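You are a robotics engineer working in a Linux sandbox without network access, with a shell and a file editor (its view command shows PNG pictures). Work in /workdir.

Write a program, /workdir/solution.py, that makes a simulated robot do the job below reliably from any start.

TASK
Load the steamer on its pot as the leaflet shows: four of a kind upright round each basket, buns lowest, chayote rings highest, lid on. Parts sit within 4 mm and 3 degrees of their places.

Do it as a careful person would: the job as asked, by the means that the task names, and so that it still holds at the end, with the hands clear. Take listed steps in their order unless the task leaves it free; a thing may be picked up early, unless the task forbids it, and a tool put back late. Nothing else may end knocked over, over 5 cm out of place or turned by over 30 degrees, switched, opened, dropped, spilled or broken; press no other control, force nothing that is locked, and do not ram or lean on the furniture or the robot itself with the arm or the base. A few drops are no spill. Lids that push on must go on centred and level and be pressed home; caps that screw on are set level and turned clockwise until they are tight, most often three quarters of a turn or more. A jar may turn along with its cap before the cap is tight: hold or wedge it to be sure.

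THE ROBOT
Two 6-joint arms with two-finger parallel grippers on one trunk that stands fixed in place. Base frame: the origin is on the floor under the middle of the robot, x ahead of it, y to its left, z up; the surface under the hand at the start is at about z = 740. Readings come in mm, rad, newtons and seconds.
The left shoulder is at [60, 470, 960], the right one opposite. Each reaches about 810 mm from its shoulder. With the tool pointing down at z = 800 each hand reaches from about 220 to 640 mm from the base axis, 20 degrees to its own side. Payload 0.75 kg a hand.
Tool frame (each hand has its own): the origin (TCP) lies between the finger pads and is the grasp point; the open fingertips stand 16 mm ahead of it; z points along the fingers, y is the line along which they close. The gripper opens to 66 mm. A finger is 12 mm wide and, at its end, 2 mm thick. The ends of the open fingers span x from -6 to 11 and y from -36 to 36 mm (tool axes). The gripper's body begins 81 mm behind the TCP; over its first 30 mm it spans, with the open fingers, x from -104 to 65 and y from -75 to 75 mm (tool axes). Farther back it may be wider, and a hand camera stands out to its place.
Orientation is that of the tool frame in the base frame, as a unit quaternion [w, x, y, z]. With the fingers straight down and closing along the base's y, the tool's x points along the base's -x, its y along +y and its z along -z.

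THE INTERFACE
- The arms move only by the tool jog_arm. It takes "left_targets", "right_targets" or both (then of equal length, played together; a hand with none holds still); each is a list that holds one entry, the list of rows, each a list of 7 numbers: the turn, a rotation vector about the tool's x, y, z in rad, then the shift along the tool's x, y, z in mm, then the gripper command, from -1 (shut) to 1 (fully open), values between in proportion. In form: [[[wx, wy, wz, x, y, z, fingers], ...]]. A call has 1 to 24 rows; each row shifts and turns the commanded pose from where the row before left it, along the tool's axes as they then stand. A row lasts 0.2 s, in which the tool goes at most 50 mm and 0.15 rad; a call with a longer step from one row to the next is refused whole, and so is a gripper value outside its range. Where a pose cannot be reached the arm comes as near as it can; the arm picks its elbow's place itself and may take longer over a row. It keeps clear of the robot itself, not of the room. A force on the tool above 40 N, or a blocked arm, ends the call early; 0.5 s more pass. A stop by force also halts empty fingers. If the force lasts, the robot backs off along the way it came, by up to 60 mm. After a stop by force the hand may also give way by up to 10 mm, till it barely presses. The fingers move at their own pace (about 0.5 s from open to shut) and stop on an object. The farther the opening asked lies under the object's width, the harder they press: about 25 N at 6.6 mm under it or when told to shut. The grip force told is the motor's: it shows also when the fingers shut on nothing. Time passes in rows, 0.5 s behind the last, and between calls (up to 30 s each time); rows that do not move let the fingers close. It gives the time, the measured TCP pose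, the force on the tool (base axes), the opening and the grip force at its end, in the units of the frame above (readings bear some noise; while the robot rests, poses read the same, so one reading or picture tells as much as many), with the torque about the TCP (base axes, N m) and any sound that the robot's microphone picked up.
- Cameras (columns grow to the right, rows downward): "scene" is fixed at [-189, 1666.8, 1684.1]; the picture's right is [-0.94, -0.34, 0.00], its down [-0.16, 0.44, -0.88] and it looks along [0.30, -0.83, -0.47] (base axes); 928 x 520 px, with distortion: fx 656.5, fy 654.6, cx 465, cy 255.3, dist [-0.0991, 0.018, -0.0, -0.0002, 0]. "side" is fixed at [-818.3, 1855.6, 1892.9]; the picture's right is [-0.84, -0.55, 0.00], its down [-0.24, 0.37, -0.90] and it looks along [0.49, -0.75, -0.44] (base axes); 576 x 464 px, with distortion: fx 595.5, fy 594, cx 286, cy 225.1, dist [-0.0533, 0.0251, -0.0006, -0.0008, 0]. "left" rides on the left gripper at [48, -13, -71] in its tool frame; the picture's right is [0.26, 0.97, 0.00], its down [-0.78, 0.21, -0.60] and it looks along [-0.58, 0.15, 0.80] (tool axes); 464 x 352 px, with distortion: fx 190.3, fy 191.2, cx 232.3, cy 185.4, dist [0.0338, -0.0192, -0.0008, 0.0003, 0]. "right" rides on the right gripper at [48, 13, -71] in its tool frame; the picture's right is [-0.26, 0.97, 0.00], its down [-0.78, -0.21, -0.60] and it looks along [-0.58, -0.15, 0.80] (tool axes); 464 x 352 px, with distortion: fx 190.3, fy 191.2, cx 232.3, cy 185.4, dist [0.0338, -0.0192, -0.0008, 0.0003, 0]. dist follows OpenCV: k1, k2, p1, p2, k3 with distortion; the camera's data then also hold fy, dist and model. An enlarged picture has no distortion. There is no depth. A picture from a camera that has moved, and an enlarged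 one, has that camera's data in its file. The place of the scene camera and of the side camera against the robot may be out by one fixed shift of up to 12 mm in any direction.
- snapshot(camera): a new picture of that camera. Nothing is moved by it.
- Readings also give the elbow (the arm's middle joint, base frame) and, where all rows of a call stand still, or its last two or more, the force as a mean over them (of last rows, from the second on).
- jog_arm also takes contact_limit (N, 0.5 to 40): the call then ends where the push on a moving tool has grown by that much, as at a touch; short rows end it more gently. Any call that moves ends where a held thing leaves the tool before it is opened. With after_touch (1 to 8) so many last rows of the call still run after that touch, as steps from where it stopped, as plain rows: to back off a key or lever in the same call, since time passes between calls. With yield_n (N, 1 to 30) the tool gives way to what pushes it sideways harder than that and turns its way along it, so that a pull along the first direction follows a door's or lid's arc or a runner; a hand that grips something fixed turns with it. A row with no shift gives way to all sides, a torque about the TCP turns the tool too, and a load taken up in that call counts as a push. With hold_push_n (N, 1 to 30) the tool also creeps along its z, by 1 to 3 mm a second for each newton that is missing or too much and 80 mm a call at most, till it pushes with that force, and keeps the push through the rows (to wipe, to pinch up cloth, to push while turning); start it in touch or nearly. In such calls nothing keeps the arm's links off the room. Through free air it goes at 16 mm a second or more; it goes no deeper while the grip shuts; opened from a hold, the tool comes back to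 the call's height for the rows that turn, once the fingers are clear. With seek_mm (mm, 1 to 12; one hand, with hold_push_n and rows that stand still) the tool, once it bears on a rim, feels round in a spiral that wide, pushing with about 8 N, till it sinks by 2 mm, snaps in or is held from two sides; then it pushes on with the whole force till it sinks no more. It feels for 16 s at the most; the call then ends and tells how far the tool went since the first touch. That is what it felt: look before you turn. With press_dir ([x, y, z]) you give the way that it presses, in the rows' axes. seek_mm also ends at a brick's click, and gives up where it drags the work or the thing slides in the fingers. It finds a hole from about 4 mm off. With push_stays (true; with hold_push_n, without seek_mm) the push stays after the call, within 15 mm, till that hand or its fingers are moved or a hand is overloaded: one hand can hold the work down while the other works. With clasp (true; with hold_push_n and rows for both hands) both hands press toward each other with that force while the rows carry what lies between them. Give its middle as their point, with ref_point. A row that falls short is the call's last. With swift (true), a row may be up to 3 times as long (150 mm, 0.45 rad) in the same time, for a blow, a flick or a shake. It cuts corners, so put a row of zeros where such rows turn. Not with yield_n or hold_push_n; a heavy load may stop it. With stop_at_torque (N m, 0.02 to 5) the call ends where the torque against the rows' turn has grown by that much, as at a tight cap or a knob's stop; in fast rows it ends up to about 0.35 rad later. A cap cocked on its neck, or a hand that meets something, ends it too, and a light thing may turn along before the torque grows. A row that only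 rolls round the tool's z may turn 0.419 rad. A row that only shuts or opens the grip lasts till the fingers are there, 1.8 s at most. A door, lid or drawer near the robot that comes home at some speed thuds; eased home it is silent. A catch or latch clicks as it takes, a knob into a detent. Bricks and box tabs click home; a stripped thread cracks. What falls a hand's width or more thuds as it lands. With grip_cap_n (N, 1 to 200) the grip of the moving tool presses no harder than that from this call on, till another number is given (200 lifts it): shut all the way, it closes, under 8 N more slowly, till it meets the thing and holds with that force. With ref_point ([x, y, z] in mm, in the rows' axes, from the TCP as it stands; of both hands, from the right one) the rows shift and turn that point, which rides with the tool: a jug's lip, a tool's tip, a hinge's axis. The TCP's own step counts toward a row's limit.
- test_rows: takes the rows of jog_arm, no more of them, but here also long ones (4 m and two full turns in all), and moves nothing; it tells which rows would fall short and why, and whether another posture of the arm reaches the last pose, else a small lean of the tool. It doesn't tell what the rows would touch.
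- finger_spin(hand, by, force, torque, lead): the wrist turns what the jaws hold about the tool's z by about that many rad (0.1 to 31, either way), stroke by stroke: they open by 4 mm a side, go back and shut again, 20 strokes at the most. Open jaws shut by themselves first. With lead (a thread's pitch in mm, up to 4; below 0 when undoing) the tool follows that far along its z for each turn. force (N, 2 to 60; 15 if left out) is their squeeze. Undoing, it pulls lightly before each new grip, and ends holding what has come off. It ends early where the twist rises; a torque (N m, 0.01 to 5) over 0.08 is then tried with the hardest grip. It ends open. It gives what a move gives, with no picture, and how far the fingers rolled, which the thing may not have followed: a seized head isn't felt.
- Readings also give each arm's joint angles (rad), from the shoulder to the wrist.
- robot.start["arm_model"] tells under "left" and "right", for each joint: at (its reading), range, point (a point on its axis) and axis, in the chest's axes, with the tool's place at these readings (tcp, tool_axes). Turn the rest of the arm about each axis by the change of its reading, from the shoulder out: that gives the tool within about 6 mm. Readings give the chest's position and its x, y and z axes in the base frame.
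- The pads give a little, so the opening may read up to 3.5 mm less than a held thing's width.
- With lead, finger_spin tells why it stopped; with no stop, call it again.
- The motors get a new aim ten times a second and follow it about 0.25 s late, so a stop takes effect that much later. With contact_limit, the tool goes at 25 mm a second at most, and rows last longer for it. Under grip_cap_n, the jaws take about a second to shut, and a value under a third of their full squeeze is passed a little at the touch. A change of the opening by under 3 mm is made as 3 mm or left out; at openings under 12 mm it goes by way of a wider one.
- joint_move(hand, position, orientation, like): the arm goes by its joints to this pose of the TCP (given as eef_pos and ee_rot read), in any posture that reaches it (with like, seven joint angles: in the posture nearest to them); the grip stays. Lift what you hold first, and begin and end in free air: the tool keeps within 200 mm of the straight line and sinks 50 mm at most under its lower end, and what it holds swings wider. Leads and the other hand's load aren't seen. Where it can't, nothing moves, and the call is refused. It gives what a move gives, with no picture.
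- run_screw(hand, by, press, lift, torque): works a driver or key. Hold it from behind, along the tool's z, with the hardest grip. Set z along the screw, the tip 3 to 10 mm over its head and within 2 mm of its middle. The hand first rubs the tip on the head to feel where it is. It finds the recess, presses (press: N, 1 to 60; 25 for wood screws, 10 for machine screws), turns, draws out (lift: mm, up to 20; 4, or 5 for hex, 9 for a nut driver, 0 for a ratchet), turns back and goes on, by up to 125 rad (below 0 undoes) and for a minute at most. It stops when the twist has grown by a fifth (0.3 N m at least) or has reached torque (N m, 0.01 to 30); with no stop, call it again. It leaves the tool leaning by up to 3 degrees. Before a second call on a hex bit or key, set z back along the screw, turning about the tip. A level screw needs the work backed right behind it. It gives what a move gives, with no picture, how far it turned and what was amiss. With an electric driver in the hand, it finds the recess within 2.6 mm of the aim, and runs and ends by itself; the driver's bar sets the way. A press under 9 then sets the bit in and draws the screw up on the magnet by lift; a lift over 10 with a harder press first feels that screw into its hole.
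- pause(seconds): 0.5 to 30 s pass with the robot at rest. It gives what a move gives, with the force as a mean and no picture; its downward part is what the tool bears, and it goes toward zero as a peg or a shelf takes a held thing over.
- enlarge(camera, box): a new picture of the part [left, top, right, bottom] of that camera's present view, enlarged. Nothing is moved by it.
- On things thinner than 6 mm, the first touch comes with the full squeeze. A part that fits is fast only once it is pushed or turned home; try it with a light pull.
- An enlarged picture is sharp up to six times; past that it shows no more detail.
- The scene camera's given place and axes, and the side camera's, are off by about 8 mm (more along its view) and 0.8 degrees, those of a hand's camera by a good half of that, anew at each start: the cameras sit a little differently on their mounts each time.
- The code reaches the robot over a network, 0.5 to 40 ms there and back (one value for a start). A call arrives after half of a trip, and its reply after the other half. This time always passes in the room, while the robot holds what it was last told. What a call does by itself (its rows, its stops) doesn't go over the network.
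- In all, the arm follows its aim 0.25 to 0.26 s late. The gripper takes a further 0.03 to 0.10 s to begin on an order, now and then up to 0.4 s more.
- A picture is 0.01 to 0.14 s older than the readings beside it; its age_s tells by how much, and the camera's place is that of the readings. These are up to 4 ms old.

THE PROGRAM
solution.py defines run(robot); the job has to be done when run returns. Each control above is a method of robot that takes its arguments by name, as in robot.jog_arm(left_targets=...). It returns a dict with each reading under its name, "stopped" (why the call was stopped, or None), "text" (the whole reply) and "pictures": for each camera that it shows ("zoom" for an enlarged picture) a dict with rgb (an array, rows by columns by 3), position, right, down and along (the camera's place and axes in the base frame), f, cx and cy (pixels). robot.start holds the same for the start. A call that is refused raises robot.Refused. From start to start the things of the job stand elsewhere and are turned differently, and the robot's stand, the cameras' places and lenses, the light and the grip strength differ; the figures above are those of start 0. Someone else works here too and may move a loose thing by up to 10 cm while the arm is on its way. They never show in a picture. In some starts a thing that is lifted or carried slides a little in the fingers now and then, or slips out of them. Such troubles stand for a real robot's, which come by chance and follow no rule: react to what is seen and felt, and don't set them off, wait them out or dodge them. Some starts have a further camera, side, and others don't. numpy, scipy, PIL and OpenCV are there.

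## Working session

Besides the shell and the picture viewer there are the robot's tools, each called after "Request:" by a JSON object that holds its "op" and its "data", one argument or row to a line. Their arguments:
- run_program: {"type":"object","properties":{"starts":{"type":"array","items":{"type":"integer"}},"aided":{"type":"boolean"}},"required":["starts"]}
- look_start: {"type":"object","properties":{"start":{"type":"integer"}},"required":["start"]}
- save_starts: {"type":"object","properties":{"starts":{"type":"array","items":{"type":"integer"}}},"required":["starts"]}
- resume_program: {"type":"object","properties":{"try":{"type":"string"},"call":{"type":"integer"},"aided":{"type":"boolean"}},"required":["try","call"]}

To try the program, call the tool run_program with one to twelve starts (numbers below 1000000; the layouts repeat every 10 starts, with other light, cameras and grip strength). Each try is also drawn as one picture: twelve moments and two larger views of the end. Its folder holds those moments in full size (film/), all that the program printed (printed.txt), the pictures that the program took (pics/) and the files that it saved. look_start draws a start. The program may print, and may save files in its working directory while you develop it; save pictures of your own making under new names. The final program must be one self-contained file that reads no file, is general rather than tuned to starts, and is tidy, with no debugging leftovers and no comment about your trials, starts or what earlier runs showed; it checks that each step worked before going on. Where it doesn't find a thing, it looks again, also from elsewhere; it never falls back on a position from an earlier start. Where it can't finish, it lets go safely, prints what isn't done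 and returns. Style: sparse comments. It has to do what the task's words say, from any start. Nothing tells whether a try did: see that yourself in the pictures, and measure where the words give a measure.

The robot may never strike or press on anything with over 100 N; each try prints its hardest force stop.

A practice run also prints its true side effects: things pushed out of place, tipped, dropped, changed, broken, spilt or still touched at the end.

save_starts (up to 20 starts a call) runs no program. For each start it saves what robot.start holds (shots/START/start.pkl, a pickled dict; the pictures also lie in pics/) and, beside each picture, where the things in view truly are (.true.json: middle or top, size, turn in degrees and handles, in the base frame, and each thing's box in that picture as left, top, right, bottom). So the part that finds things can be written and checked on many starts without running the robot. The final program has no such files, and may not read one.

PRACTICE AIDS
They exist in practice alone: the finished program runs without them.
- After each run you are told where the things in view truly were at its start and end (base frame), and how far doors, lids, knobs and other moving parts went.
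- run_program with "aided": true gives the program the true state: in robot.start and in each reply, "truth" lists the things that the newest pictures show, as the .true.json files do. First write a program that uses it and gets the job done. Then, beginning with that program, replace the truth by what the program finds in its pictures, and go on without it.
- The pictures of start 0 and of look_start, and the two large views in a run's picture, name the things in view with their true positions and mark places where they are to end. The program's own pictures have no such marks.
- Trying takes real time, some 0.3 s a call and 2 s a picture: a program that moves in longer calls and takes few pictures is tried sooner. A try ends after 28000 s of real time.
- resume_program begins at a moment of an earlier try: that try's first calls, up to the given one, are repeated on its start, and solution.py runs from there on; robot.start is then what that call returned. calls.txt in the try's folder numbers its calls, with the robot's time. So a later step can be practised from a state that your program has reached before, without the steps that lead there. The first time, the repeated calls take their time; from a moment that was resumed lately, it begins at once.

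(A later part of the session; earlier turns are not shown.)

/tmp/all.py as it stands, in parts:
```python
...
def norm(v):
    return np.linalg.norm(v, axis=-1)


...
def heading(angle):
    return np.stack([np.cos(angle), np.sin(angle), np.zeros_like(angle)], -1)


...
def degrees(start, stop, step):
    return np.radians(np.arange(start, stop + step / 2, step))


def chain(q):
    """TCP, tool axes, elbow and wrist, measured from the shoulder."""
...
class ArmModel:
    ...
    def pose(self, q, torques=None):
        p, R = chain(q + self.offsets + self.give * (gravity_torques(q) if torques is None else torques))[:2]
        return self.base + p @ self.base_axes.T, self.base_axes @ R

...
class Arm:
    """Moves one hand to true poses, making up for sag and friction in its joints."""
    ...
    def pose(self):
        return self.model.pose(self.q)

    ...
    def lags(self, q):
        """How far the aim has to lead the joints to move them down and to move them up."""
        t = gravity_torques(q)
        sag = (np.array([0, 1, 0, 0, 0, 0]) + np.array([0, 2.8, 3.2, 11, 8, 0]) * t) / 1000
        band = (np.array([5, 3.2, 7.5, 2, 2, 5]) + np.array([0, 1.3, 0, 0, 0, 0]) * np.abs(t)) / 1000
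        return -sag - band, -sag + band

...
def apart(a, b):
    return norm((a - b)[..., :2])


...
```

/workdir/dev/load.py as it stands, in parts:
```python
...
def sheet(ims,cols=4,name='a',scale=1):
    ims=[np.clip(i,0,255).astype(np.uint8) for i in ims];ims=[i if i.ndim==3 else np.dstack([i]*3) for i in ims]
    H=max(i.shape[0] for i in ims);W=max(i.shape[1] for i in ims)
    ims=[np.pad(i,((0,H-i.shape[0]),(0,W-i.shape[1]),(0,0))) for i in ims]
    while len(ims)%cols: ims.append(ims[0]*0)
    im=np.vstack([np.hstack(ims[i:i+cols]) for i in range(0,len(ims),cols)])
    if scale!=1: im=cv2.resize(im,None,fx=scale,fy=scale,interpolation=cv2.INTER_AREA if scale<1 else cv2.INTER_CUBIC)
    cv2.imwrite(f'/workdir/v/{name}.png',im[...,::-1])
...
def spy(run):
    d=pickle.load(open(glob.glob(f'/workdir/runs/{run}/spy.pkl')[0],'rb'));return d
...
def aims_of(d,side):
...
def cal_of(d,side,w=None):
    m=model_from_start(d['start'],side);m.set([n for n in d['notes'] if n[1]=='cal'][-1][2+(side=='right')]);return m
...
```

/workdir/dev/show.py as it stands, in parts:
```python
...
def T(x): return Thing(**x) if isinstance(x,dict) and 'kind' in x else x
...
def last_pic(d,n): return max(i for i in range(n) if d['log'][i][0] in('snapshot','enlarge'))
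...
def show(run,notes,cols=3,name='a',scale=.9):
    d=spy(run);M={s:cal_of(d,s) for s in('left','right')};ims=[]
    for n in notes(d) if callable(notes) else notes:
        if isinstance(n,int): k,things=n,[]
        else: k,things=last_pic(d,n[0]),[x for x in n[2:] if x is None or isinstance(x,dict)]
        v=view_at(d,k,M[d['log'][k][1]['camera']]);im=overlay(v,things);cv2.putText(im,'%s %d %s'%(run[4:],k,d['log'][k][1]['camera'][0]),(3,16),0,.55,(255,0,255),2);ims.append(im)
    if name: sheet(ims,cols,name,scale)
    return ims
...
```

```bash
cd /workdir && cat > dev/acc.py <<'E'
exec(open('/workdir/dev/show.py').read().split("if __name__")[0])
def truth_at(d,n):
    k=last_pic(d,n);tr=d['log'][k][2].get('truth') or [];return tr if isinstance(tr,list) else tr['things']
KIND={'bun':'bun','dumpling':'dumpling','chayote':'chayote'}
def slots_true(pot,yaw): return np.array(pot)[:2]+37*heading(np.radians(yaw)+degrees(45,315,90))[:,:2]
if __name__=='__main__':
  for run in sys.argv[1:]:
    d=spy(run);pot=None
    for n in d['notes']:
        if n[1] in('hand','direct','slot','rim'): last={**globals().get('last',{}),n[1]:n}
        if n[1]=='left':
            tr=truth_at(d,n[0]);pot=next((t for t in tr if 'pot' in t['name']),pot)
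            if not pot: continue
            S=slots_true(pot['centre'],pot['yaw']);P=T(n[2])
            c=[t for t in tr if P.kind in t['name'] and abs(t['centre'][2]-P.at[2])<12]
            if not c: print('  ?');continue
            t=min(c,key=lambda t:apart(np.array(t['centre']),P.at));e=np.array(t['centre'][:2])-S;e=e[norm(e).argmin()]
            f=lambda x:'None' if x is None else '%5.1f %5.1f %5.1f'%tuple(x)
            print(run[4:],n[0],P.kind[:3],last['slot'][2][0],'true %5.1f %5.1f'%tuple(e),'| seen',f(n[4]),'| aim',f(last['slot'][5]),'| hand',f(last['hand'][4]),'| rim',f(last['rim'][2]),'| lean %d'%np.degrees(last['direct'][5][2]))
E
python3 dev/acc.py 015_start0 015_start1 015_start4 015_start9
```

```text
start0 158 bun l true   1.3   0.7 | seen   1.9  -0.0  -0.5 | aim  -0.3   0.1   2.6 | hand  -1.0   0.0   0.6 | rim  -0.1  -0.4  -0.1 | lean 14
start0 199 bun l true  -0.3   0.7 | seen   0.4  -0.2  -0.5 | aim   0.3   0.2   2.0 | hand   0.2   0.0   0.0 | rim  -0.2  -0.8  -0.1 | lean -10
start0 245 bun l true  -1.3   2.3 | seen  -0.8   1.6  -0.5 | aim   0.1   0.4   0.9 | hand  -0.4   0.0   0.4 | rim  -0.0  -0.0  -0.4 | lean -10
start0 296 bun l true   0.3  -0.7 | seen   1.4  -0.7  -0.2 | aim   0.8  -0.1   5.4 | hand   0.1  -0.1   0.8 | rim  -0.1  -0.3  -0.8 | lean -5
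start0 383 dum l true   0.3   1.7 | seen  -0.2   1.7   0.5 | aim  -0.0  -0.3   2.8 | hand   2.7   0.2  -6.6 | rim  -0.1  -1.0   0.8 | lean 14
start0 422 dum l true   1.3   0.3 | seen   0.2   0.1   0.1 | aim  -0.3   0.2   2.6 | hand   2.5   0.3  -3.8 | rim   0.6  -0.3   0.1 | lean -5
start0 469 dum l true   0.7  -1.3 | seen   1.0  -1.2   0.2 | aim   0.4  -0.8   2.0 | hand   1.9   0.5  -5.7 | rim  -0.9  -0.2  -0.2 | lean 0
start0 506 dum l true   0.7   0.3 | seen   0.6  -1.4   0.2 | aim  -0.3   0.3   4.0 | hand   0.8   0.2  -0.8 | rim   0.7  -0.1  -0.9 | lean 0
start0 594 cha l true  -1.7   0.7 | seen  -1.7  -0.3  -0.6 | aim   0.0   0.4   4.1 | hand  -0.8   0.0   1.7 | rim   0.4  -0.6   1.1 | lean 14
start0 638 cha l true   1.3  -0.7 | seen   0.7  -1.2  -0.5 | aim   0.2  -0.3   1.9 | hand   0.3   0.1   0.7 | rim   0.6  -1.0   0.1 | lean -10
start0 681 cha l true  -0.3  -3.3 | seen  -0.9  -3.1  -0.3 | aim  -0.6  -0.3   3.1 | hand   1.7   0.4  -2.6 | rim  -0.3  -2.8   1.1 | lean -5
start1 123 bun l true   3.3   0.6 | seen   4.0   1.3  -0.0 | aim   0.3   0.8   1.8 | hand  -0.5   0.1  -0.8 | rim   0.5   0.1  -0.4 | lean -25
start1 166 bun l true  -0.4  -0.3 | seen  -0.4  -0.2   0.0 | aim  -0.0  -0.7   4.6 | hand   0.2  -0.1   0.7 | rim   0.1  -0.1  -0.4 | lean -25
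start1 205 bun l true  -1.6  -1.7 | seen  -1.3  -1.6  -0.3 | aim  -0.3  -0.1   9.7 | hand   0.9   0.0   0.4 | rim  -0.0  -0.3   0.1 | lean -20
start1 249 bun l true  -2.3   1.4 | seen  -2.8   2.4  -0.3 | aim  -0.8   1.7  10.5 | hand  -1.2  -0.0   1.0 | rim   0.2  -0.4   0.4 | lean 0
start4 111 bun l true   0.7  -0.9 | seen  -0.6  -0.9  -0.1 | aim  -0.0   0.3   3.1 | hand   0.5  -0.2  -0.5 | rim  -0.7  -0.1  -0.2 | lean -10
start4 130 bun l true   0.9  -0.3 | seen   0.2  -0.4  -0.4 | aim   0.4  -0.5   3.8 | hand  -0.2  -0.0  -1.0 | rim  -0.3   0.4   0.2 | lean 20
start4 167 bun l true   0.1  -0.7 | seen  -0.3   0.3  -0.2 | aim   0.1  -0.0   0.9 | hand   0.4   0.1  -1.0 | rim   0.0  -0.5   0.3 | lean -5
start4 304 dum l true  -1.1  -1.3 | seen  -0.5  -0.6   0.0 | aim  -0.2   0.1   2.5 | hand  -1.0   0.1   1.1 | rim  -0.7   0.1   0.3 | lean -10
start4 347 dum l true  -0.7   0.9 | seen  -0.5   0.3   0.0 | aim  -0.7   0.1   1.3 | hand  -0.0   0.0   1.4 | rim  -0.3  -0.3  -0.1 | lean 0
start4 370 dum l true  -0.9  -0.7 | seen  -0.4  -0.1   0.4 | aim  -0.6  -0.4   1.8 | hand   0.1  -0.1   0.9 | rim  -0.0  -0.3  -0.3 | lean 29
start4 508 dum l true  -0.3  -0.9 | seen  -0.1  -0.5   0.5 | aim  -0.1  -0.7   2.5 | hand   1.1   0.2  -0.6 | rim   0.3   0.2   0.2 | lean 0
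start4 557 cha l true   1.9   1.7 | seen   1.3   2.1  -0.4 | aim  -0.3  -0.3   3.9 | hand  -1.8  -0.1   4.8 | rim  -1.0   0.5  -0.3 | lean -35
start9 134 bun r true   0.1  -3.3 | seen   0.6  -3.6  -0.1 | aim  -0.8   0.2   2.0 | hand   0.7   0.0   0.6 | rim   0.6  -0.6   0.2 | lean -29
start9 170 bun r true  -1.7  -0.9 | seen  -2.4  -1.9  -0.3 | aim  -0.9  -0.9   0.8 | hand   0.0  -0.0  -0.2 | rim  -0.4   0.0  -0.6 | lean 25
start9 195 bun r true  -0.1   1.3 | seen   0.2  -0.3  -0.2 | aim  -0.4   0.2   3.1 | hand  -1.2   0.0  -1.6 | rim   0.0   0.2   0.2 | lean 25
```

```bash
cd /workdir && python3 dev/show.py 015_start0 120 135; python3 dev/show.py 015_start0 255 270;  python3 dev/show.py 015_start0 681 692; echo; python3 dev/show.py 015_start1 278 304; python3 dev/show.py 015_start1 380 406; echo; python3 dev/show.py 015_start4 167 180;python3 dev/show.py 015_start4 390 500;python3 dev/show.py 015_start4 557 590; echo; python3 dev/show.py 015_start9 70 90;python3 dev/show.py 015_start9 134 145; python3 dev/show.py 015_start9 685 732
```

```text
123 hand bun[262.6  -1.5 805.3] y60.3 t1.5 bun[262.7  -1.3 804. ] y-0.0 t3.6 [-0.19 -0.02  1.31]
130 examine right bun[201.7  20.5 762.3] y0.0 t0.0 None
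135 examine right bun[268.   -4.8 760.8] y0.0 t0.0 bun[266.1  -0.2 751.5] y1.9 t20.6
257 hand bun[262.5   2.  805. ] y59.7 t1.2 bun[262.6   2.3 803.9] y-0.0 t3.2 [-0.31  0.09  1.14]
263 examine right bun[201.9  26.5 761.9] y0.0 t0.0 None
268 examine right bun[265.3  -6.7 761.2] y0.0 t0.0 bun[263.2  -2.5 751.2] y2.0 t21.3
270 examine right bun[263.2  -2.5 751.2] y2.0 t21.3 bun[263.3  -2.7 753.1] y0.0 t1.0
681 left cha[421.1  51.1 925.8] y0.0 t0.0 cha[420.8  48.3 925.4] y-0.1 t6.0 [-0.94 -3.13 -0.34]
684 examine right cha[ 275.6 -413.8  760.4] y0.0 t0.0 cha[ 269.  -406.7  752.7] y0.8 t26.5
688 examine right cha[ 269.  -406.7  752.7] y0.8 t26.5 cha[ 269.  -407.2  753. ] y0.8 t25.5
691 examine right cha[ 269.  -407.2  753. ] y0.8 t25.5 cha[ 269.1 -407.3  752.8] y0.8 t25.5

278 step [-0.23 -0.32  0.23] [2.80, -1.10, 1.10]
279 watch bas[485.3  30.1 908.8] y90.2 t2.5 bas[485.1  30.  908.7] y90.2 t2.2 bas[485.7  32.4 857.1] y89.8 t0.0
279 in [-0.04 -0.15  3.64] [-0.31 -0.01  0.14] 2.19
282 watch bas[485.1  30.  908.7] y90.2 t2.2 bas[485.3  31.3 906.2] y90.3 t0.3 bas[485.7  32.4 857.1] y89.8 t0.0
282 done basket [-0.13 -0.93  1.04] 0.29 0.25
284 examine right dum[ 575.5 -251.   762. ] y0.0 t0.0 dum[ 573.8 -251.5  764. ] y0.0 t2.7
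285 aside right dum[ 573.8 -251.5  764. ] y0.0 t0.0 [281.72   0.06 756.  ] 5.95 6.00 [0. 0.]
287 hover right dum[ 573.8 -251.5  764. ] y0.0 t0.0 None
293 examine right dum[ 518.7 -213.5  763. ] y0.0 t0.0 dum[ 518.5 -216.   766. ] y-0.0 t2.1
294 aside right dum[ 518.5 -216.   766. ] y0.0 t0.0 [281.72   0.06 756.  ] 5.95 6.00 [0. 0.]
296 hover right dum[ 518.5 -216.   766. ] y0.0 t0.0 None
300 examine right dum[ 518.5 -216.   766. ] y0.0 t0.0 dum[ 517.7 -215.4  766.5] y0.0 t1.0
301 aside right dum[ 517.7 -215.4  766.5] y0.0 t0.0 [281.72   0.06 756.  ] 5.95 6.00 [0. 0.]
303 hover right dum[ 517.7 -215.4  766.5] y0.0 t0.0 None
380 hover right dum[ 518.1 -215.5  766.6] y0.0 t0.0 None
384 check []
386 plan basket 5.99 6.00 grip[-67. -28. -11.][ 0. -0. -1.]
390 hover left bas[351.9 445.1 805.8] y-43.7 t0.4 None
399 plan basket 5.99 6.00 grip[ 67.  28. -11.][-0.  0. -1.]
404 hover left bas[333.3 467.1 806.5] y-21.1 t0.4 None

167 left bun[463.2 158.5 829.2] y0.0 t0.0 bun[462.8 158.8 829. ] y-0.0 t2.1 [-0.34  0.25 -0.18]
169 examine right bun[ 622.6 -105.7  763.2] y0.0 t0.0 bun[ 628.6 -102.5  754.5] y-76.3 t125.8
171 examine right bun[ 628.6 -102.5  754.5] y-76.3 t125.8 bun[ 629.  -102.8  754.3] y-94.6 t127.6
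172 aside left bun[ 629.  -102.8  754.3] y-94.6 t127.6 [281.48  30.56 755.  ] -99.71 5.53 [0. 0.]
176 examine right bun[ 629.  -102.8  754.3] y-94.6 t127.6 bun[ 628.3 -103.   754.8] y-98.4 t131.3
178 examine right bun[ 628.3 -103.   754.8] y-98.4 t131.3 bun[ 627.9 -103.6  753.9] y-115.9 t142.2
179 aside left bun[ 627.9 -103.6  753.9] y-115.9 t142.2 [281.48  30.56 755.  ] -99.12 5.53 [0. 0.]
397 examine right dum[ 529.  -172.6  761.2] y0.0 t0.0 dum[ 523.  -174.2  766.5] y0.0 t2.1
398 aside right dum[ 523.  -174.2  766.5] y0.0 t0.0 [281.48  30.56 756.  ] 5.95 6.00 [0. 0.]
400 hover right dum[ 523.  -174.2  766.5] y0.0 t0.0 None
404 examine right dum[ 523.  -174.2  766.5] y0.0 t0.0 dum[ 522.3 -173.3  766.9] y0.0 t1.9
405 aside right dum[ 522.3 -173.3  766.9] y0.0 t0.0 [281.48  30.56 756.  ] 5.95 6.00 [0. 0.]
407 hover right dum[ 522.3 -173.3  766.9] y0.0 t0.0 None
411 examine right dum[ 522.3 -173.3  766.9] y0.0 t0.0 dum[ 522.  -173.4  767.1] y0.0 t1.0
412 aside right dum[ 522.  -173.4  767.1] y0.0 t0.0 [281.48  30.56 756.  ] 5.95 6.00 [0. 0.]
414 hover right dum[ 522.  -173.4  767.1] y0.0 t0.0 None
418 examine right dum[ 522.  -173.4  767.1] y0.0 t0.0 dum[ 522.1 -173.1  767. ] y0.0 t1.0
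419 aside right dum[ 522.1 -173.1  767. ] y0.0 t0.0 [281.48  30.56 756.  ] 5.95 6.00 [0. 0.]
421 hover right dum[ 522.1 -173.1  767. ] y0.0 t0.0 None
425 examine right dum[ 522.1 -173.1  767. ] y0.0 t0.0 dum[ 522.2 -173.2  767.3] y0.0 t1.0
426 aside right dum[ 522.2 -173.2  767.3] y0.0 t0.0 [281.48  30.56 756.  ] 5.95 6.00 [0. 0.]
428 hover right dum[ 522.2 -173.2  767.3] y0.0 t0.0 dum[ 522.6 -174.   766.9] y0.1 t4.0
431 down [ 0.96 -0.17 -0.19]
432 shut dumpling 27.70
435 hand dum[277.1  34.5 811.2] y60.1 t0.9 dum[278.1  35.9 807.5] y0.0 t1.0 [-1.71 -0.15  3.73]
441 examine right dum[282.8  33.2 756. ] y0.0 t0.0 dum[283.4  31.4 756.6] y0.0 t1.0
442 direct left dum[283.4  31.4 756.6] y0.0 t0.0 1 [5.95, 5.46, 0.00]
446 hover left dum[283.4  31.4 756.6] y0.0 t0.0 dum[282.7  31.7 756.1] y0.0 t2.9
455 down [ 1.57 -2.45 11.19]
461 examine right dum[282.7  31.7 756.1] y0.0 t0.0 dum[278.2  38.2 755. ] y0.1 t4.7
462 direct left dum[278.2  38.2 755. ] y0.0 t0.0 1 [5.95, 5.46, 0.00]
465 hover left dum[278.2  38.2 755. ] y0.0 t0.0 dum[277.1  38.6 754.7] y0.0 t1.9
474 down [-0.19 -0.27  9.57]
480 examine right dum[277.1  38.6 754.7] y0.0 t0.0 dum[276.6  41.4 754.1] y0.0 t3.4
481 direct left dum[276.6  41.4 754.1] y0.0 t0.0 1 [5.95, 5.46, 0.00]
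484 hover left dum[276.6  41.4 754.1] y0.0 t0.0 dum[275.4  41.2 754. ] y0.0 t1.0
491 examine right dum[275.4  41.2 754. ] y0.0 t0.0 dum[276.7  40.3 755.4] y0.1 t4.3
492 direct left dum[276.7  40.3 755.4] y0.0 t0.0 1 [5.95, 5.46, 0.00]
495 hover left dum[276.7  40.3 755.4] y0.0 t0.0 dum[274.9  41.  755.3] y0.1 t6.1
498 down [ 0.03  0.76 -1.43]
499 shut dumpling 27.10
557 left cha[500.4  94.5 923.7] y0.0 t0.0 cha[502.   96.9 923.3] y0.0 t1.0 [ 1.31  2.09 -0.39]
559 examine right cha[ 425.1 -182.3  764.9] y0.0 t0.0 cha[ 423.8 -185.5  766.1] y0.0 t1.0
560 aside right cha[ 423.8 -185.5  766.1] y0.0 t0.0 [281.48  30.56 753.3 ] 5.71 5.84 [0. 0.]
562 hover right cha[ 423.8 -185.5  766.1] y0.0 t0.0 cha[ 424.2 -183.5  766.1] y0.0 t1.0
571 down [ 5.78 -6.1   0.19]
575 examine right cha[ 424.2 -183.5  766.1] y0.0 t0.0 cha[ 421.5 -175.9  765.9] y0.0 t0.0
576 aside right cha[ 421.5 -175.9  765.9] y0.0 t0.0 [281.48  30.56 753.3 ] 5.71 5.84 [0. 0.]
578 hover right cha[ 421.5 -175.9  765.9] y0.0 t0.0 cha[ 423.  -178.   765.9] y0.0 t1.0
587 down [ 5.45 -6.61 -0.61]

72 plan basket 5.59 5.57 grip[-58.  44. -13.][-0.17 -0.3  -0.94]
78 hover left bas[385.8 220.6 804.6] y88.1 t0.5 None
82 plan basket 5.59 5.57 grip[ 29.  67. -13.][ 0.3  -0.17 -0.94]
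86 hover left bas[386.  220.8 804.4] y88.0 t0.3 bas[386.1 221.  805.6] y88.3 t0.2
90 down [-0.14 -0.16 -0.33]
134 left bun[517.9 -46.8 829.5] y0.0 t0.0 bun[519.3 -50.6 829.3] y0.1 t4.7 [ 0.62 -3.59 -0.14]
136 examine right bun[ 306.1 -436.2  762. ] y0.0 t0.0 None
141 examine right bun[ 414.2 -473.1  761.7] y0.0 t0.0 bun[ 414.7 -475.9  762.7] y0.0 t0.9
142 direct right bun[ 414.7 -475.9  762.7] y0.0 t0.0 0 [4.78, 4.78, 0.44]
144 hover right bun[ 414.7 -475.9  762.7] y0.0 t0.0 bun[ 415.6 -475.1  762.8] y0.0 t1.4
689 check [[-0.23  0.33 -0.12], [ 0.61  0.37 -0.11], [ 0.14  0.1  -0.1 ]] bun[519.4 -50.3 829. ] y0.0 t2.7 bun[508.4   3.  828.9] y0.0 t3.4 bun[458.9  -4.6 829. ] y0.2 t7.7
691 plan basket 5.58 5.57 grip[ -9.  72. -13.][ 0.34 -0.   -0.94]
696 hover left bas[552.1 214.4 805.4] y-67.0 t0.3 bas[551.8 213.7 805.1] y-67.0 t0.3
698 down [-0.43  0.2  -1.16]
699 shut basket 5.70
705 plan basket 5.71 5.57 grip[ 73.   4. -13.][-0.06  0.34 -0.94]
709 hover left bas[356.8 464.4 802.1] y3.8 t6.3 bas[357.2 464.2 802.3] y3.5 t6.3
711 down [ 1.04 -0.76 -1.47]
712 shut basket 4.60
717 watch bas[465.5   0.7 950. ] y-170.5 t2.3 bas[456.8  58.5 931. ] y-170.5 t7.2 bas[487.6 -24.9 857.7] y9.9 t0.0
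```

```bash
cd /workdir && cat > /tmp/v5.py <<'E'
exec(open('/workdir/dev/show.py').read().split("if __name__")[0])
def pick(*ks): return lambda d:[next((n for n in d['notes'] if n[0]==k),k) if k>0 else -k for k in ks]
ims=show('015_start0',pick(123,130,135,684),name=None)+show('015_start1',pick(287,303,390,404),name=None)+show('015_start4',pick(400,446,562,171),name=None)+show('015_start9',pick(78,136,717,-137+1),name=None)
sheet(ims,4,'a',.7)
E
python3 /tmp/v5.py
```

```text
(no output)
```

View /workdir/v/a.png

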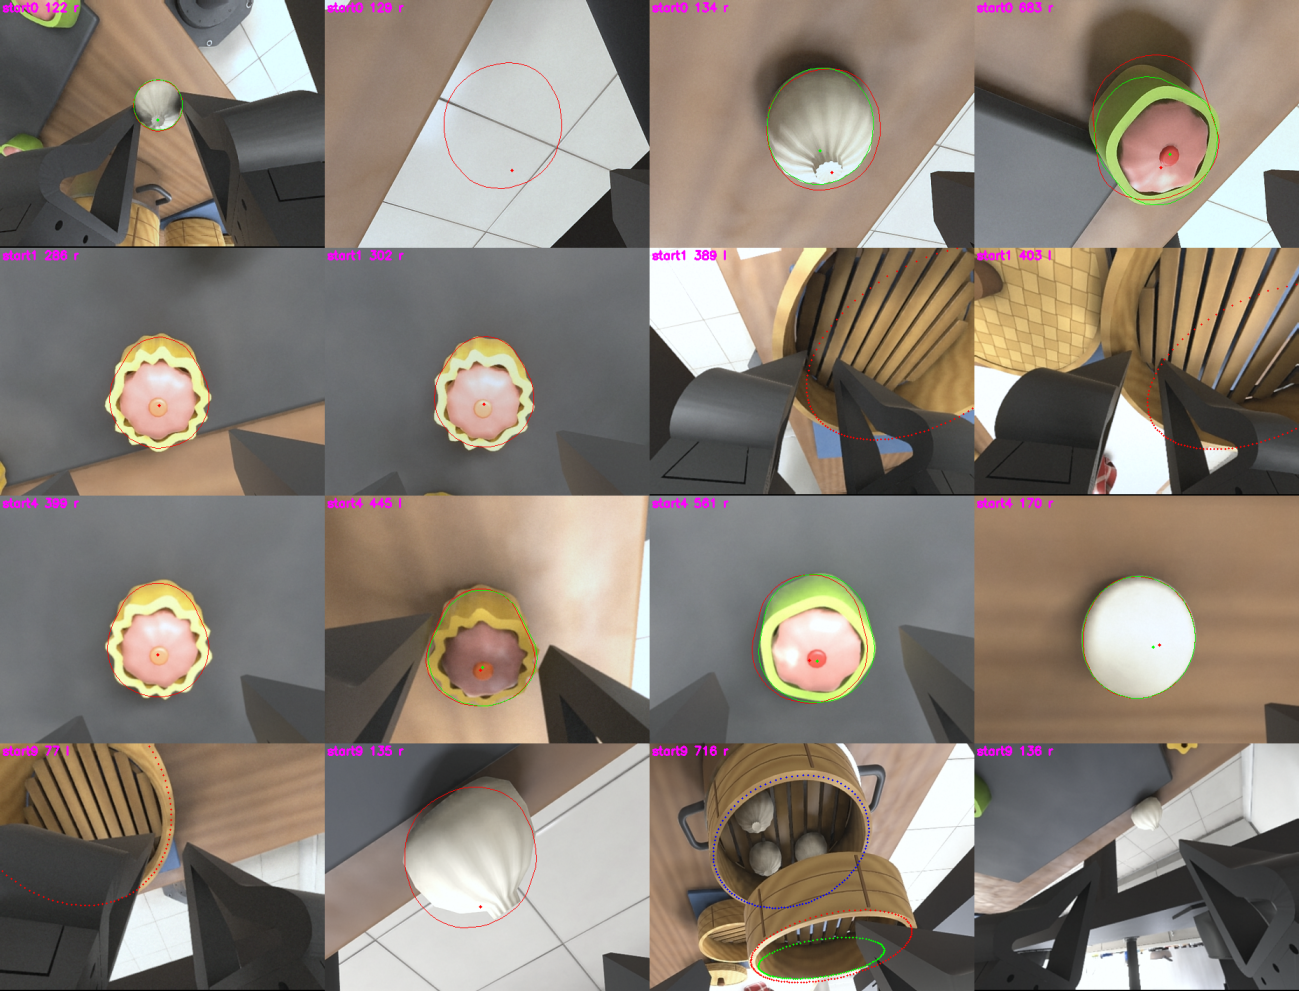

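```bash
cd /workdir && cat > /tmp/v6.py <<'E'
exec(open('/workdir/dev/show.py').read().split("if __name__")[0])
def trace(run,side,a,b):
    d=spy(run);m=cal_of(d,side)
    for n,A,q,r in aims_of(d,side):
        if a<=n<=b: print(n,len(A),q.round(3),'lead',(1000*(A[-1]-q)).round().astype(int),m.pose(q)[0].round(1),np.round(r[side+'_ft_force']),r['stopped'] and r['stopped'][:30] or '')
if __name__=='__main__':
  np.set_printoptions(precision=3)
  trace(sys.argv[1],sys.argv[2],int(sys.argv[3]),int(sys.argv[4]))
E
python3 /tmp/v6.py 015_start4 left 443 456; python3 /tmp/v6.py 015_start4 left 482 487; python3 /tmp/v6.py 015_start4 right 560 572;  python3 /tmp/v6.py 015_start0 right 682 690
```

```text
443 16 [-0.573  0.421  1.149 -0.11   1.594 -1.613] lead [  -4   33 -249   -9  192  -27] [ 444.5  184.3 1013.2] [-3.  2. -1.] 
444 16 [-1.102  0.729  1.458  0.068  0.99  -2.162] lead [  8 -97 -33 -13 119  16] [282.2  34.2 772.2] [ 0. -1.  2.] 
446 4 [-1.096  0.763  1.456  0.067  0.934 -2.149] lead [  9 -79 -20 -16  77  12] [286.9  30.5 756.3] [-6. 11. 24.] 
447 2 [-1.093  0.796  1.387  0.066  1.017 -2.148] lead [  0 -62  -2 -18 104  11] [289.2  29.1 756.6] [-1.  5. 24.] 
448 2 [-1.093  0.823  1.329  0.061  1.096 -2.148] lead [  0 -56   3 -21 131  11] [288.8  28.9 757.6] [ 2. -4. 18.] 
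449 2 [-1.09   0.854  1.265  0.05   1.184 -2.143] lead [ -3 -60  16 -16 137   6] [287.9  29.7 758.8] [ 6. -8. 15.] 
450 2 [-1.09   0.877  1.22   0.048  1.255 -2.146] lead [ -2 -53  11 -17 143   8] [286.2  31.8 759.9] [ 6. -9. 16.] 
451 2 [-1.089  0.896  1.184  0.044  1.314 -2.142] lead [ -3 -49   2 -13 143   4] [284.4  34.3 760.9] [ 6. -8. 16.] 
452 2 [-1.09   0.919  1.142  0.046  1.364 -2.142] lead [ -1 -52   4  -6 139   5] [284.2  34.3 761. ] [ 5. -8. 16.] 
453 2 [-1.093  0.941  1.101  0.052  1.414 -2.144] lead [  1 -51   5  -6 131   6] [283.9  34.6 761.8] [ 3. -8. 16.] 
454 2 [-1.096  0.964  1.058  0.06   1.458 -2.142] lead [  4 -53   8  -8 123   5] [284.4  34.1 761.9] [ 3. -7. 16.] 
455 6 [-1.099  0.949  1.077  0.064  1.441 -2.146] lead [   6 -106  -47   -6  117    9] [284.   33.6 764.7] [ 4. -6. -3.] 
482 21 [-1.1    0.7    1.52   0.065  0.955 -2.167] lead [   2 -100  -26  -13  117   18] [277.6  43.9 771.1] [1. 0. 1.] 
484 4 [-1.099  0.732  1.519  0.063  0.926 -2.165] lead [  7 -76 -17 -12  48  24] [277.9  44.1 756. ] [-1.  2.  1.] stopped in row 3 (left hand): 
485 1 [-1.099  0.732  1.518  0.063  0.93  -2.165] lead [  0 -22  -6   1  -6   1] [277.6  44.7 756.1] [ 0.  2. -1.] 
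486 6 [-1.099  0.631  1.513  0.061  1.03  -2.166] lead [  0 -30 -21   1   6   6] [277.4  44.3 806.3] [ 0.  1. -3.] 
560 13 [ 0.688  0.582  1.527 -0.014  1.089  0.715] lead [-12  -6 -46  -7  14   2] [ 415.6 -182.9  824.6] [-3. -4. -0.] 
562 7 [ 0.69   0.671  1.536 -0.015  0.995  0.713] lead [-21 -12 -39 -10   5  -2] [ 416.5 -181.3  780.2] [-4. -3.  2.] 
563 2 [ 0.703  0.671  1.536 -0.053  0.961  0.716] lead [-14 -14 -39  -7  11  -5] [ 422.  -177.3  780.2] [-2. -2.  1.] 
564 2 [ 0.713  0.67   1.536 -0.087  0.952  0.717] lead [-14 -14 -38  -6  13  -6] [ 423.8 -176.   780.7] [ 1.  1. -0.] 
565 2 [ 0.721  0.669  1.538 -0.11   0.957  0.715] lead [-10 -14 -40 -14  15  -4] [ 422.9 -177.   780.9] [-0. -2. -0.] 
566 2 [ 0.734  0.671  1.536 -0.147  0.963  0.715] lead [-15 -15 -38  -6  11  -4] [ 422.5 -176.9  781.2] [-1. -1. -0.] 
567 2 [ 0.744  0.669  1.54  -0.17   0.962  0.715] lead [-14 -13 -42 -12  15  -4] [ 421.3 -176.1  781.6] [-0. -1.  0.] 
568 2 [ 0.758  0.67   1.537 -0.206  0.968  0.717] lead [-16 -14 -40 -10  12  -6] [ 421.  -175.   782.5] [-2. -2.  1.] 
569 2 [ 0.77   0.67   1.551 -0.243  0.957  0.719] lead [-14 -14 -28 -10   9  -8] [ 419.5 -176.3  779.9] [2. 1. 1.] 
570 2 [ 0.783  0.669  1.553 -0.28   0.955  0.719] lead [-16 -13 -29  -8   4  -8] [ 420.1 -175.1  781.2] [-1. -0.  2.] 
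572 6 [ 0.794  0.572  1.561 -0.252  1.052  0.688] lead [-17 -29 -49  -7  19 -10] [ 409.9 -174.7  824.3] [-0. -1. -3.] 
682 13 [-0.016  0.206  2.236  0.301  1.064 -2.548] lead [ -8 -12  -3  -5  13   0] [ 305.9 -423.3  830. ] [0. 1. 1.] 
685 6 [-0.017  0.082  2.196  0.279  1.218 -2.486] lead [ -3 -25 -20  -4  14   6] [ 305.7 -423.1  877.5] [-0.  0. -3.] 
686 5 [ 0.022  0.216  2.253  0.304  1.037 -2.56 ] lead [-2 -9  0  0  7 -4] [ 300.4 -414.2  823.4] [ 1. -0.  2.] 
688 6 [ 0.022  0.086  2.213  0.277  1.196 -2.496] lead [ -1 -23 -18  -2  11   4] [ 300.5 -414.1  872. ] [-1. -0. -2.] 
689 5 [ 0.017  0.209  2.259  0.305  1.033 -2.559] lead [-9 -4 -5 -1 11 -5] [ 299.9 -415.6  824. ] [2. 1. 2.] 
```

```bash
cd /workdir && cat > /tmp/v7.py <<'E'
exec(open('/workdir/dev/show.py').read().split("if __name__")[0])
np.set_printoptions(precision=2)
for run in sys.argv[1:]:
  d=spy(run)
  for side in('left','right'):
    prev=np.zeros(6);was=False
    for n,A,q,r in aims_of(d,side):
        if d['log'][n][0]=='joint_move': was=False
        low,high=Arm.lags(None,q);lead=A[-1]-q;ex=np.maximum(lead-high,0)+np.minimum(lead-low,0)
        big=np.abs(ex).max()>.012
        if big and not was: print(run[4:],side,n,len(A),'ex',(1000*ex).round().astype(int),'min',A.min(0),'max',A.max(0),'xmin',round(chain(A)[0][:,0].min()+60),'t',round(r['t']-[e[2]['t'] for e in d['log'][:n] if isinstance(e[2],dict) and 't' in e[2]][-1],1))
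        was=big
E
python3 /tmp/v7.py 015_start4 015_start0 015_start1 015_start9 | head -50; grep -n -i "short\|near as" runs/015_start4/calls.txt | head
```

```text
start4 left 19 12 ex [  5   0   0 -10   0  12] min [-0.73  0.28  0.61 -0.26  0.59 -2.68] max [-0.63  0.79  1.8   0.05  1.72 -2.58] xmin 444 t 3.0
start4 left 179 6 ex [  0   0 -14   0  12   0] min [-0.67  0.6   0.84  0.08  1.59  0.38] max [-0.67  0.63  0.99  0.08  1.74  0.39] xmin 468 t 1.9
start4 left 246 8 ex [  0   5 -12  -4   5   0] min [-0.57  0.51  1.05  0.06  1.46 -0.32] max [-0.56  0.65  1.21  0.1   1.47 -0.3 ] xmin 481 t 2.4
start4 left 337 18 ex [  1  13 -31  -1  17   0] min [-0.78  0.61  0.66  0.05  1.67  0.57] max [-0.62  0.8   0.88  0.06  1.74  2.  ] xmin 431 t 4.2
start4 left 345 8 ex [  0   0 -16   0  12   0] min [-0.63  0.77  0.67  0.06  1.53  1.99] max [-0.62  0.8   0.82  0.06  1.69  2.  ] xmin 515 t 2.1
start4 left 357 7 ex [ 3  0 13  3 -7  0] min [-1.05  1.    0.79  0.56  1.07 -1.29] max [-1.05  1.04  0.85  0.59  1.15 -1.23] xmin 453 t 2.0
start4 left 362 13 ex [  1   6 -12   0   4   0] min [-0.95  0.74  0.67  0.49  1.67 -2.14] max [-0.81  0.85  0.69  0.59  1.98 -1.49] xmin 458 t 3.2
start4 left 368 7 ex [  0   0 -20   4  10   7] min [-0.82  0.81  0.67  0.47  1.8  -2.19] max [-0.82  0.83  0.81  0.49  1.93 -2.13] xmin 467 t 1.9
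start4 left 414 6 ex [  0  17 -82 -13  64 -24] min [ 0.53  0.33  0.98 -0.24  2.1  -0.6 ] max [ 0.53  0.37  1.16 -0.21  2.26 -0.55] xmin 393 t 1.4
start4 left 530 2 ex [ 0  0 12  0 -8  0] min [-0.56  0.64  0.94  0.06  1.59 -0.29] max [-0.56  0.64  0.95  0.06  1.6  -0.29] xmin 506 t 0.9
start4 left 619 10 ex [  0  13 -26   0  14  -5] min [-0.62  0.4   0.39 -0.2   1.34 -2.81] max [-0.62  0.56  0.84 -0.19  1.62 -2.74] xmin 494 t 2.5
start4 right 37 20 ex [  0   6 -14  -6   6   6] min [ 0.09 -0.17  0.96  0.    0.95  0.12] max [0.88 0.63 1.85 0.41 1.52 2.73] xmin 366 t 4.7
start4 right 58 20 ex [  1 -14  11   0  -8   0] min [ 1.22  0.55  0.7  -0.56  0.67 -1.47] max [ 1.32  0.92  0.86  0.2   1.82 -0.06] xmin 211 t 4.7
start4 right 141 11 ex [  1   9 -17   0  11   0] min [ 0.85  0.39  0.94 -0.03  0.93  0.89] max [ 1.16  0.89  1.82 -0.02  1.32  1.2 ] xmin 290 t 2.7
start4 right 167 15 ex [  0   3 -15   1  13   0] min [ 0.12 -0.12  0.75 -0.03  0.95  0.03] max [ 0.57  0.98  1.82 -0.01  1.45  0.13] xmin 377 t 3.7
start4 right 180 6 ex [  0   0 -32   1  21  -5] min [ 0.61  0.97  0.59 -0.16  1.03  0.37] max [ 0.61  1.    0.67 -0.15  1.15  0.39] xmin 621 t 1.7
start4 right 190 6 ex [  0   9 -17   0  12  -1] min [ 0.56  1.02  0.69 -0.15  0.99  0.03] max [ 0.6   1.03  0.71 -0.01  1.    0.36] xmin 621 t 1.8
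start4 right 206 6 ex [  0   0 -15   0   8   0] min [ 0.56  0.96  0.6  -0.01  1.    0.03] max [ 0.56  0.99  0.69 -0.01  1.12  0.03] xmin 626 t 2.0
start4 right 212 6 ex [  0   0 -41   0  26   0] min [ 0.56  0.96  0.6  -0.01  1.01  0.03] max [ 0.56  1.    0.68 -0.01  1.12  0.03] xmin 627 t 2.0
start4 right 230 6 ex [  0   0 -19  -1  12   0] min [ 0.57  0.96  0.59 -0.01  1.02  0.03] max [ 0.57  1.    0.68 -0.01  1.13  0.03] xmin 624 t 1.9
start4 right 315 7 ex [  0   0 -15  -4   6   6] min [-0.05  0.55  1.65  0.63  0.99  1.  ] max [-0.05  0.66  1.67  0.68  1.09  1.1 ] xmin 501 t 1.9
start4 right 317 17 ex [  0   3  12  -4 -14  12] min [ 0.76  0.54  1.23 -1.05  1.15  1.56] max [ 1.45  0.82  1.39 -0.27  1.3   2.03] xmin 282 t 3.9
start4 right 432 7 ex [  0   0 -13   2   7   0] min [ 0.58  0.83  0.9  -0.02  1.26  0.62] max [ 0.58  0.9   0.95 -0.02  1.38  0.62] xmin 535 t 2.0
start4 right 442 18 ex [-13   0   0   5   6 -14] min [ 0.09 -0.17  1.01 -0.46  1.13  0.13] max [ 1.32  0.83  1.84 -0.02  1.49  1.89] xmin 278 t 4.3
start4 right 459 17 ex [  0   0  -6  10   6 -16] min [ 0.14 -0.16  1.57 -0.02  0.62 -0.51] max [1.07 0.57 1.77 0.25 1.61 0.13] xmin 293 t 3.9
start4 right 478 17 ex [ -4   2   0  20   0 -21] min [ 0.14 -0.16  1.55 -0.03  0.62 -0.51] max [1.09 0.58 1.77 0.25 1.62 0.13] xmin 288 t 3.9
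start4 right 584 2 ex [-10   0 -15  -8   3   0] min [ 0.75  0.65  1.52 -0.24  0.95  0.72] max [ 0.76  0.65  1.52 -0.22  0.95  0.72] xmin 436 t 0.9
start4 right 592 11 ex [-14   5 -34  -3  16   0] min [ 0.69  0.51  1.44 -0.52  0.97  0.73] max [ 0.92  0.6   1.64 -0.02  1.12  1.82] xmin 403 t 3.0
start4 right 608 11 ex [-17  11 -43  -1  22  -5] min [ 0.7   0.53  1.41 -0.52  0.98  0.74] max [ 0.92  0.61  1.63 -0.02  1.13  1.82] xmin 403 t 2.9
start4 right 624 10 ex [-16   6 -34   0  14  -2] min [ 0.71  0.54  1.39 -0.51  0.99  0.75] max [ 0.93  0.63  1.6  -0.02  1.14  1.8 ] xmin 404 t 2.7
start4 right 714 10 ex [-20   4 -35  -2  17  -6] min [ 0.75  0.61  1.24 -0.5   1.05  0.79] max [ 0.95  0.71  1.48 -0.02  1.21  1.77] xmin 409 t 2.7
start0 left 16 13 ex [  0   8 -17   0   7   0] min [-1.13  0.34  0.57  0.36  0.56  1.57] max [-0.93  0.79  1.7   0.54  1.69  2.44] xmin 393 t 3.3
start0 left 21 21 ex [  0  26 -53   0  25  -1] min [-0.83  0.7   0.51  0.    1.46 -2.69] max [-0.61  0.85  0.66  0.18  1.72 -0.5 ] xmin 435 t 4.8
start0 left 108 7 ex [  0   0 -12   0   5  -1] min [-0.84  0.49  1.33 -0.04  1.07 -2.22] max [-0.84  0.55  1.38 -0.04  1.18 -2.2 ] xmin 398 t 2.0
start0 left 156 7 ex [  0   0 -20   0  12  -3] min [-0.77  0.68  1.05 -0.09  0.89  0.26] max [-0.77  0.73  1.11 -0.08  1.    0.28] xmin 488 t 1.9
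start0 left 197 7 ex [  0   0 -19   0   4  -3] min [-0.79  0.77  0.87 -0.17  1.3  -1.33] max [-0.78  0.81  0.95 -0.17  1.42 -1.31] xmin 439 t 1.9
start0 left 232 16 ex [  3  10 -16   0   5   1] min [-1.09  0.43  1.13 -0.2   0.86 -2.14] max [-0.95  0.58  1.49 -0.16  1.41 -1.08] xmin 274 t 3.7
start0 left 235 7 ex [  1  17 -10   0   8   1] min [-0.79  0.8   0.88  0.04  1.43  0.22] max [-0.79  0.84  0.95  0.05  1.54  0.22] xmin 446 t 2.1
start0 left 238 2 ex [  0   0 -21   0  17   0] min [-0.79  0.82  0.96  0.05  1.39  0.22] max [-0.79  0.82  0.97  0.05  1.39  0.22] xmin 450 t 0.9
start0 left 243 7 ex [  0   0 -13  -1   5   6] min [-0.79  0.75  0.9   0.05  1.39  0.22] max [-0.79  0.8   0.98  0.05  1.5   0.23] xmin 449 t 1.9
start0 left 275 7 ex [ 0 14 -6  0  6  0] min [-1.14  0.68  1.37 -0.09  0.85 -2.16] max [-1.13  0.76  1.39 -0.09  0.94 -2.15] xmin 270 t 2.0
start0 left 282 17 ex [  0  13 -19   0   8   0] min [-1.13  0.46  1.14 -0.12  0.92 -2.19] max [-1.02  0.59  1.42 -0.07  1.36 -1.11] xmin 273 t 4.0
start0 left 290 2 ex [  0   0 -15   0   6   0] min [-0.76  0.83  0.93  0.09  1.23  1.62] max [-0.76  0.83  0.94  0.09  1.24  1.62] xmin 493 t 0.9
start0 left 304 7 ex [ 0 15 -2  1  5 -5] min [-0.42  0.61  1.4  -0.    0.95  2.25] max [-0.42  0.68  1.41  0.    1.03  2.26] xmin 528 t 2.0
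start0 left 309 8 ex [  0   0 -17   0   4  -1] min [-0.42  0.51  1.37 -0.01  0.9   2.25] max [-0.42  0.63  1.44 -0.01  1.1   2.25] xmin 532 t 2.1
start0 left 314 9 ex [  0  11 -21   0   4   0] min [-0.86  0.4   1.2  -0.06  1.3  -2.41] max [-0.84  0.55  1.38 -0.03  1.31 -2.25] xmin 369 t 2.5
start0 left 323 2 ex [  0   0 -14   0   1  -1] min [-0.88  0.56  1.18 -0.03  1.28 -2.55] max [-0.88  0.56  1.18 -0.03  1.28 -2.55] xmin 394 t 0.9
start0 left 328 2 ex [  0   0 -13   1  10   4] min [-0.88  0.56  1.17  0.01  1.33 -2.32] max [-0.88  0.56  1.17  0.02  1.34 -2.29] xmin 395 t 1.0
start0 left 341 7 ex [  0   0 -16   0   4   0] min [-0.88  0.51  1.13  0.03  1.31 -2.26] max [-0.88  0.54  1.22  0.03  1.42 -2.25] xmin 394 t 2.0
start0 left 364 21 ex [ 0 13  0 -5  0  1] min [-1.27 -0.17  0.99  0.    0.91 -1.47] max [-0.1   0.66  1.83  0.31  1.52 -0.14] xmin 259 t 4.7Traceback (most recent call last):
  File "/tmp/v7.py", line 11, in <module>
    if big and not was: print(run[4:],side,n,len(A),'ex',(1000*ex).round().astype(int),'min',A.min(0),'max',A.max(0),'xmin',round(chain(A)[0][:,0].min()+60),'t',round(r['t']-[e[2]['t'] for e in d['log'][:n] if isinstance(e[2],dict) and 't' in e[2]][-1],1))
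                        ~~~~~^^^^^^^^^^^^^^^^^^^^^^^^^^^^^^^^^^^^^^^^^^^^^^^^^^^^^^^^^^^^^^^^^^^^^^^^^^^^^^^^^^^^^^^^^^^^^^^^^^^^^^^^^^^^^^^^^^^^^^^^^^^^^^^^^^^^^^^^^^^^^^^^^^^^^^^^^^^^^^^^^^^^^^^^^^^^^^^^^^^^^^^^^^^^^^^^^^^^^^^^^^^^^^^^^^^^^^^^^^^^^^^^^^^
BrokenPipeError: [Errno 32] Broken pipe
```

```bash
cd /workdir && sed -n '414,417p;180,182p' runs/015_start4/calls.txt | cut -c1-300; cat src/?_*.py > solution.py; cat >> solution.py <<'E'

def run(robot):
    print(robot.start['text'][-600:])
    r = robot.jog_arm(left_targets=[[[0,0,0,0,0,-10,1]]*6]); print(r['text'][:420], list(r))
    r = robot.jog_arm(left_targets=[[[0,0,0,0,0,10,1]]*3]); print(r['text'][:420])
    q = r['left_joint angles']; t = r['t']
    r = robot.joint_move(hand='left', position=list(r['left_eef_pos']), orientation=list(r['left_ee_rot']), like=list(q)); print(r['text'][:300], r['t'] - t, np.array(r['left_joint angles']) - q)
E
```

```text
180 295.7 s jog_arm
181 297.4 s jog_arm
182 299.0 s jog_arm
414 637.0 s enlarge
415 638.4 s jog_arm
416 640.1 s jog_arm
417 643.1 s jog_arm
```

Request:
{"op": "resume_program", "data": {
  "try": "015_start4",
  "call": 414
}}

```text
start 4: the program ran to its end; ended at 640 s after 3 calls; force stops 0; side effects: none; picture: runs/016_start4/film.png
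truly, at the start (base frame, mm): small steamer pot middle [481.0, 135.0, 775.0], turned 76.0 degrees; small bamboo basket middle [351.0, 384.0, 778.0], turned -92.0 degrees; white bun middle [292.0, -116.0, 765.0], turned 166.0 degrees; white bun middle [281.0, -46.0, 765.0], turned -158.0 degrees; white bun middle [323.0, -175.0, 765.0], turned 37.0 degrees; white bun middle [630.0, -95.0, 753.0], turned 115.0 degrees; small bamboo basket middle [517.0, 379.0, 778.0], turned -67.0 degrees; yellow pork dumpling middle [447.0, -21.0, 766.0], turned 92.0 degrees; yellow pork dumpling middle [284.0, -252.0, 766.0], turned 152.0 degrees; yellow pork dumpling middle [497.0, -375.0, 755.0], turned -174.0 degrees; yellow pork dumpling middle [523.0, -165.0, 766.0], turned 77.0 degrees; small bamboo basket middle [356.0, 550.0, 778.0], turned -42.0 degrees; stuffed chayote ring middle [420.0, -105.0, 763.0], turned 104.0 degrees; stuffed chayote ring middle [355.0, -291.0, 763.0], turned -93.0 degrees; stuffed chayote ring middle [610.0, -216.0, 753.0], turned 74.0 degrees; stuffed chayote ring middle [425.0, -176.0, 763.0], turned 172.0 degrees
truly, at the end (base frame, mm): small steamer pot middle [481.0, 135.0, 775.0], turned 76.0 degrees; small bamboo basket middle [482.0, 135.0, 830.0], turned -104.0 degrees; white bun middle [501.0, 103.0, 829.0], turned -145.0 degrees; white bun middle [450.0, 115.0, 829.0], turned -149.0 degrees; white bun middle [462.0, 166.0, 829.0], turned -83.0 degrees; white bun middle [630.0, -95.0, 753.0], turned 115.0 degrees; small bamboo basket middle [481.0, 134.0, 878.0], turned 76.0 degrees; yellow pork dumpling middle [461.0, 166.0, 878.0], turned 172.0 degrees; yellow pork dumpling middle [499.0, 102.0, 878.0], turned -100.0 degrees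; yellow pork dumpling middle [512.0, 155.0, 878.0], turned 44.0 degrees; yellow pork dumpling middle [523.0, -165.0, 766.0], turned 77.0 degrees; small bamboo basket middle [356.0, 550.0, 778.0], turned -42.0 degrees; stuffed chayote ring middle [420.0, -105.0, 763.0], turned 104.0 degrees; stuffed chayote ring middle [355.0, -291.0, 763.0], turned -93.0 degrees; stuffed chayote ring middle [610.0, -216.0, 753.0], turned 74.0 degrees; stuffed chayote ring middle [425.0, -176.0, 763.0], turned 172.0 degrees
3.33 times; it has an f, cx and cy of its own
t: 638.3
left_eef_pos: [401.0, 630.7, 1086.2]
left_ee_rot: [-0.232, -0.466, 0.848, -0.098]
left_ft_force: [-2.0, -0.9, -1.1]
left_torque: [-0.04, 0.04, -0.03]
left_gripper_width: 66.0
left_gripper_force: 0.0
left_joint angles: [-0.534, 0.393, 0.0, 1.025, 0.218, 2.194, 0.555]
left_elbow: [206.0, 556.0, 1214.1]
left hand out of reach, approached as far as the arm can: row 4 (row 4: joint 5 at its end (1 is at the shoul ['stopped', 'text', 't', 'left_eef_pos', 'left_ee_rot', 'left_ft_force', 'left_torque', 'left_gripper_width', 'left_gripper_force', 'left_joint angles', 'left_elbow', 'left hand out of reach, approached as far as the arm can', 'right_eef_pos', 'right_ee_rot', 'right_ft_force', 'right_torque', 'right_gripper_width', 'right_gripper_force', 'right_joint angles', 'right_elbow', "left joints allow a turn about the tool's z of", 'chest position', 'chest axes', 'pictures']
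t: 639.4
left_eef_pos: [394.5, 624.8, 1056.5]
left_ee_rot: [-0.235, -0.473, 0.843, -0.1]
left_ft_force: [5.4, 2.9, 1.3]
left_torque: [-0.02, 0.05, 0.04]
left_gripper_width: 66.0
left_gripper_force: 0.0
left_joint angles: [-0.532, 0.347, 0.0, 1.196, 0.213, 2.073, 0.546]
left_elbow: [196.1, 550.1, 1222.0]
right_eef_pos: [528.2, -167.2, 835.2]
right_ee_rot: [-0.007, 0.019, 1.0, -0.02]
right_ft_force: [0.3, 0.4, 0.7]
rig
t: 640.2
left_eef_pos: [394.3, 624.7, 1053.0]
left_ee_rot: [-0.238, -0.474, 0.842, -0.101]
left_ft_force: [0.0, 0.0, 1.1]
left_torque: [-0.03, -0.02, 0.02]
left_gripper_width: 66.0
left_gripper_force: 0.0
left_joint angles: [-0.534, 0.353, 0.0, 1.201, 0.211, 2.072, 0.546]
left_elbow: [197.1, 551.1,  0.8000000000000682 [-0.002  0.006  0.     0.005 -0.002 -0.001  0.   ]
```

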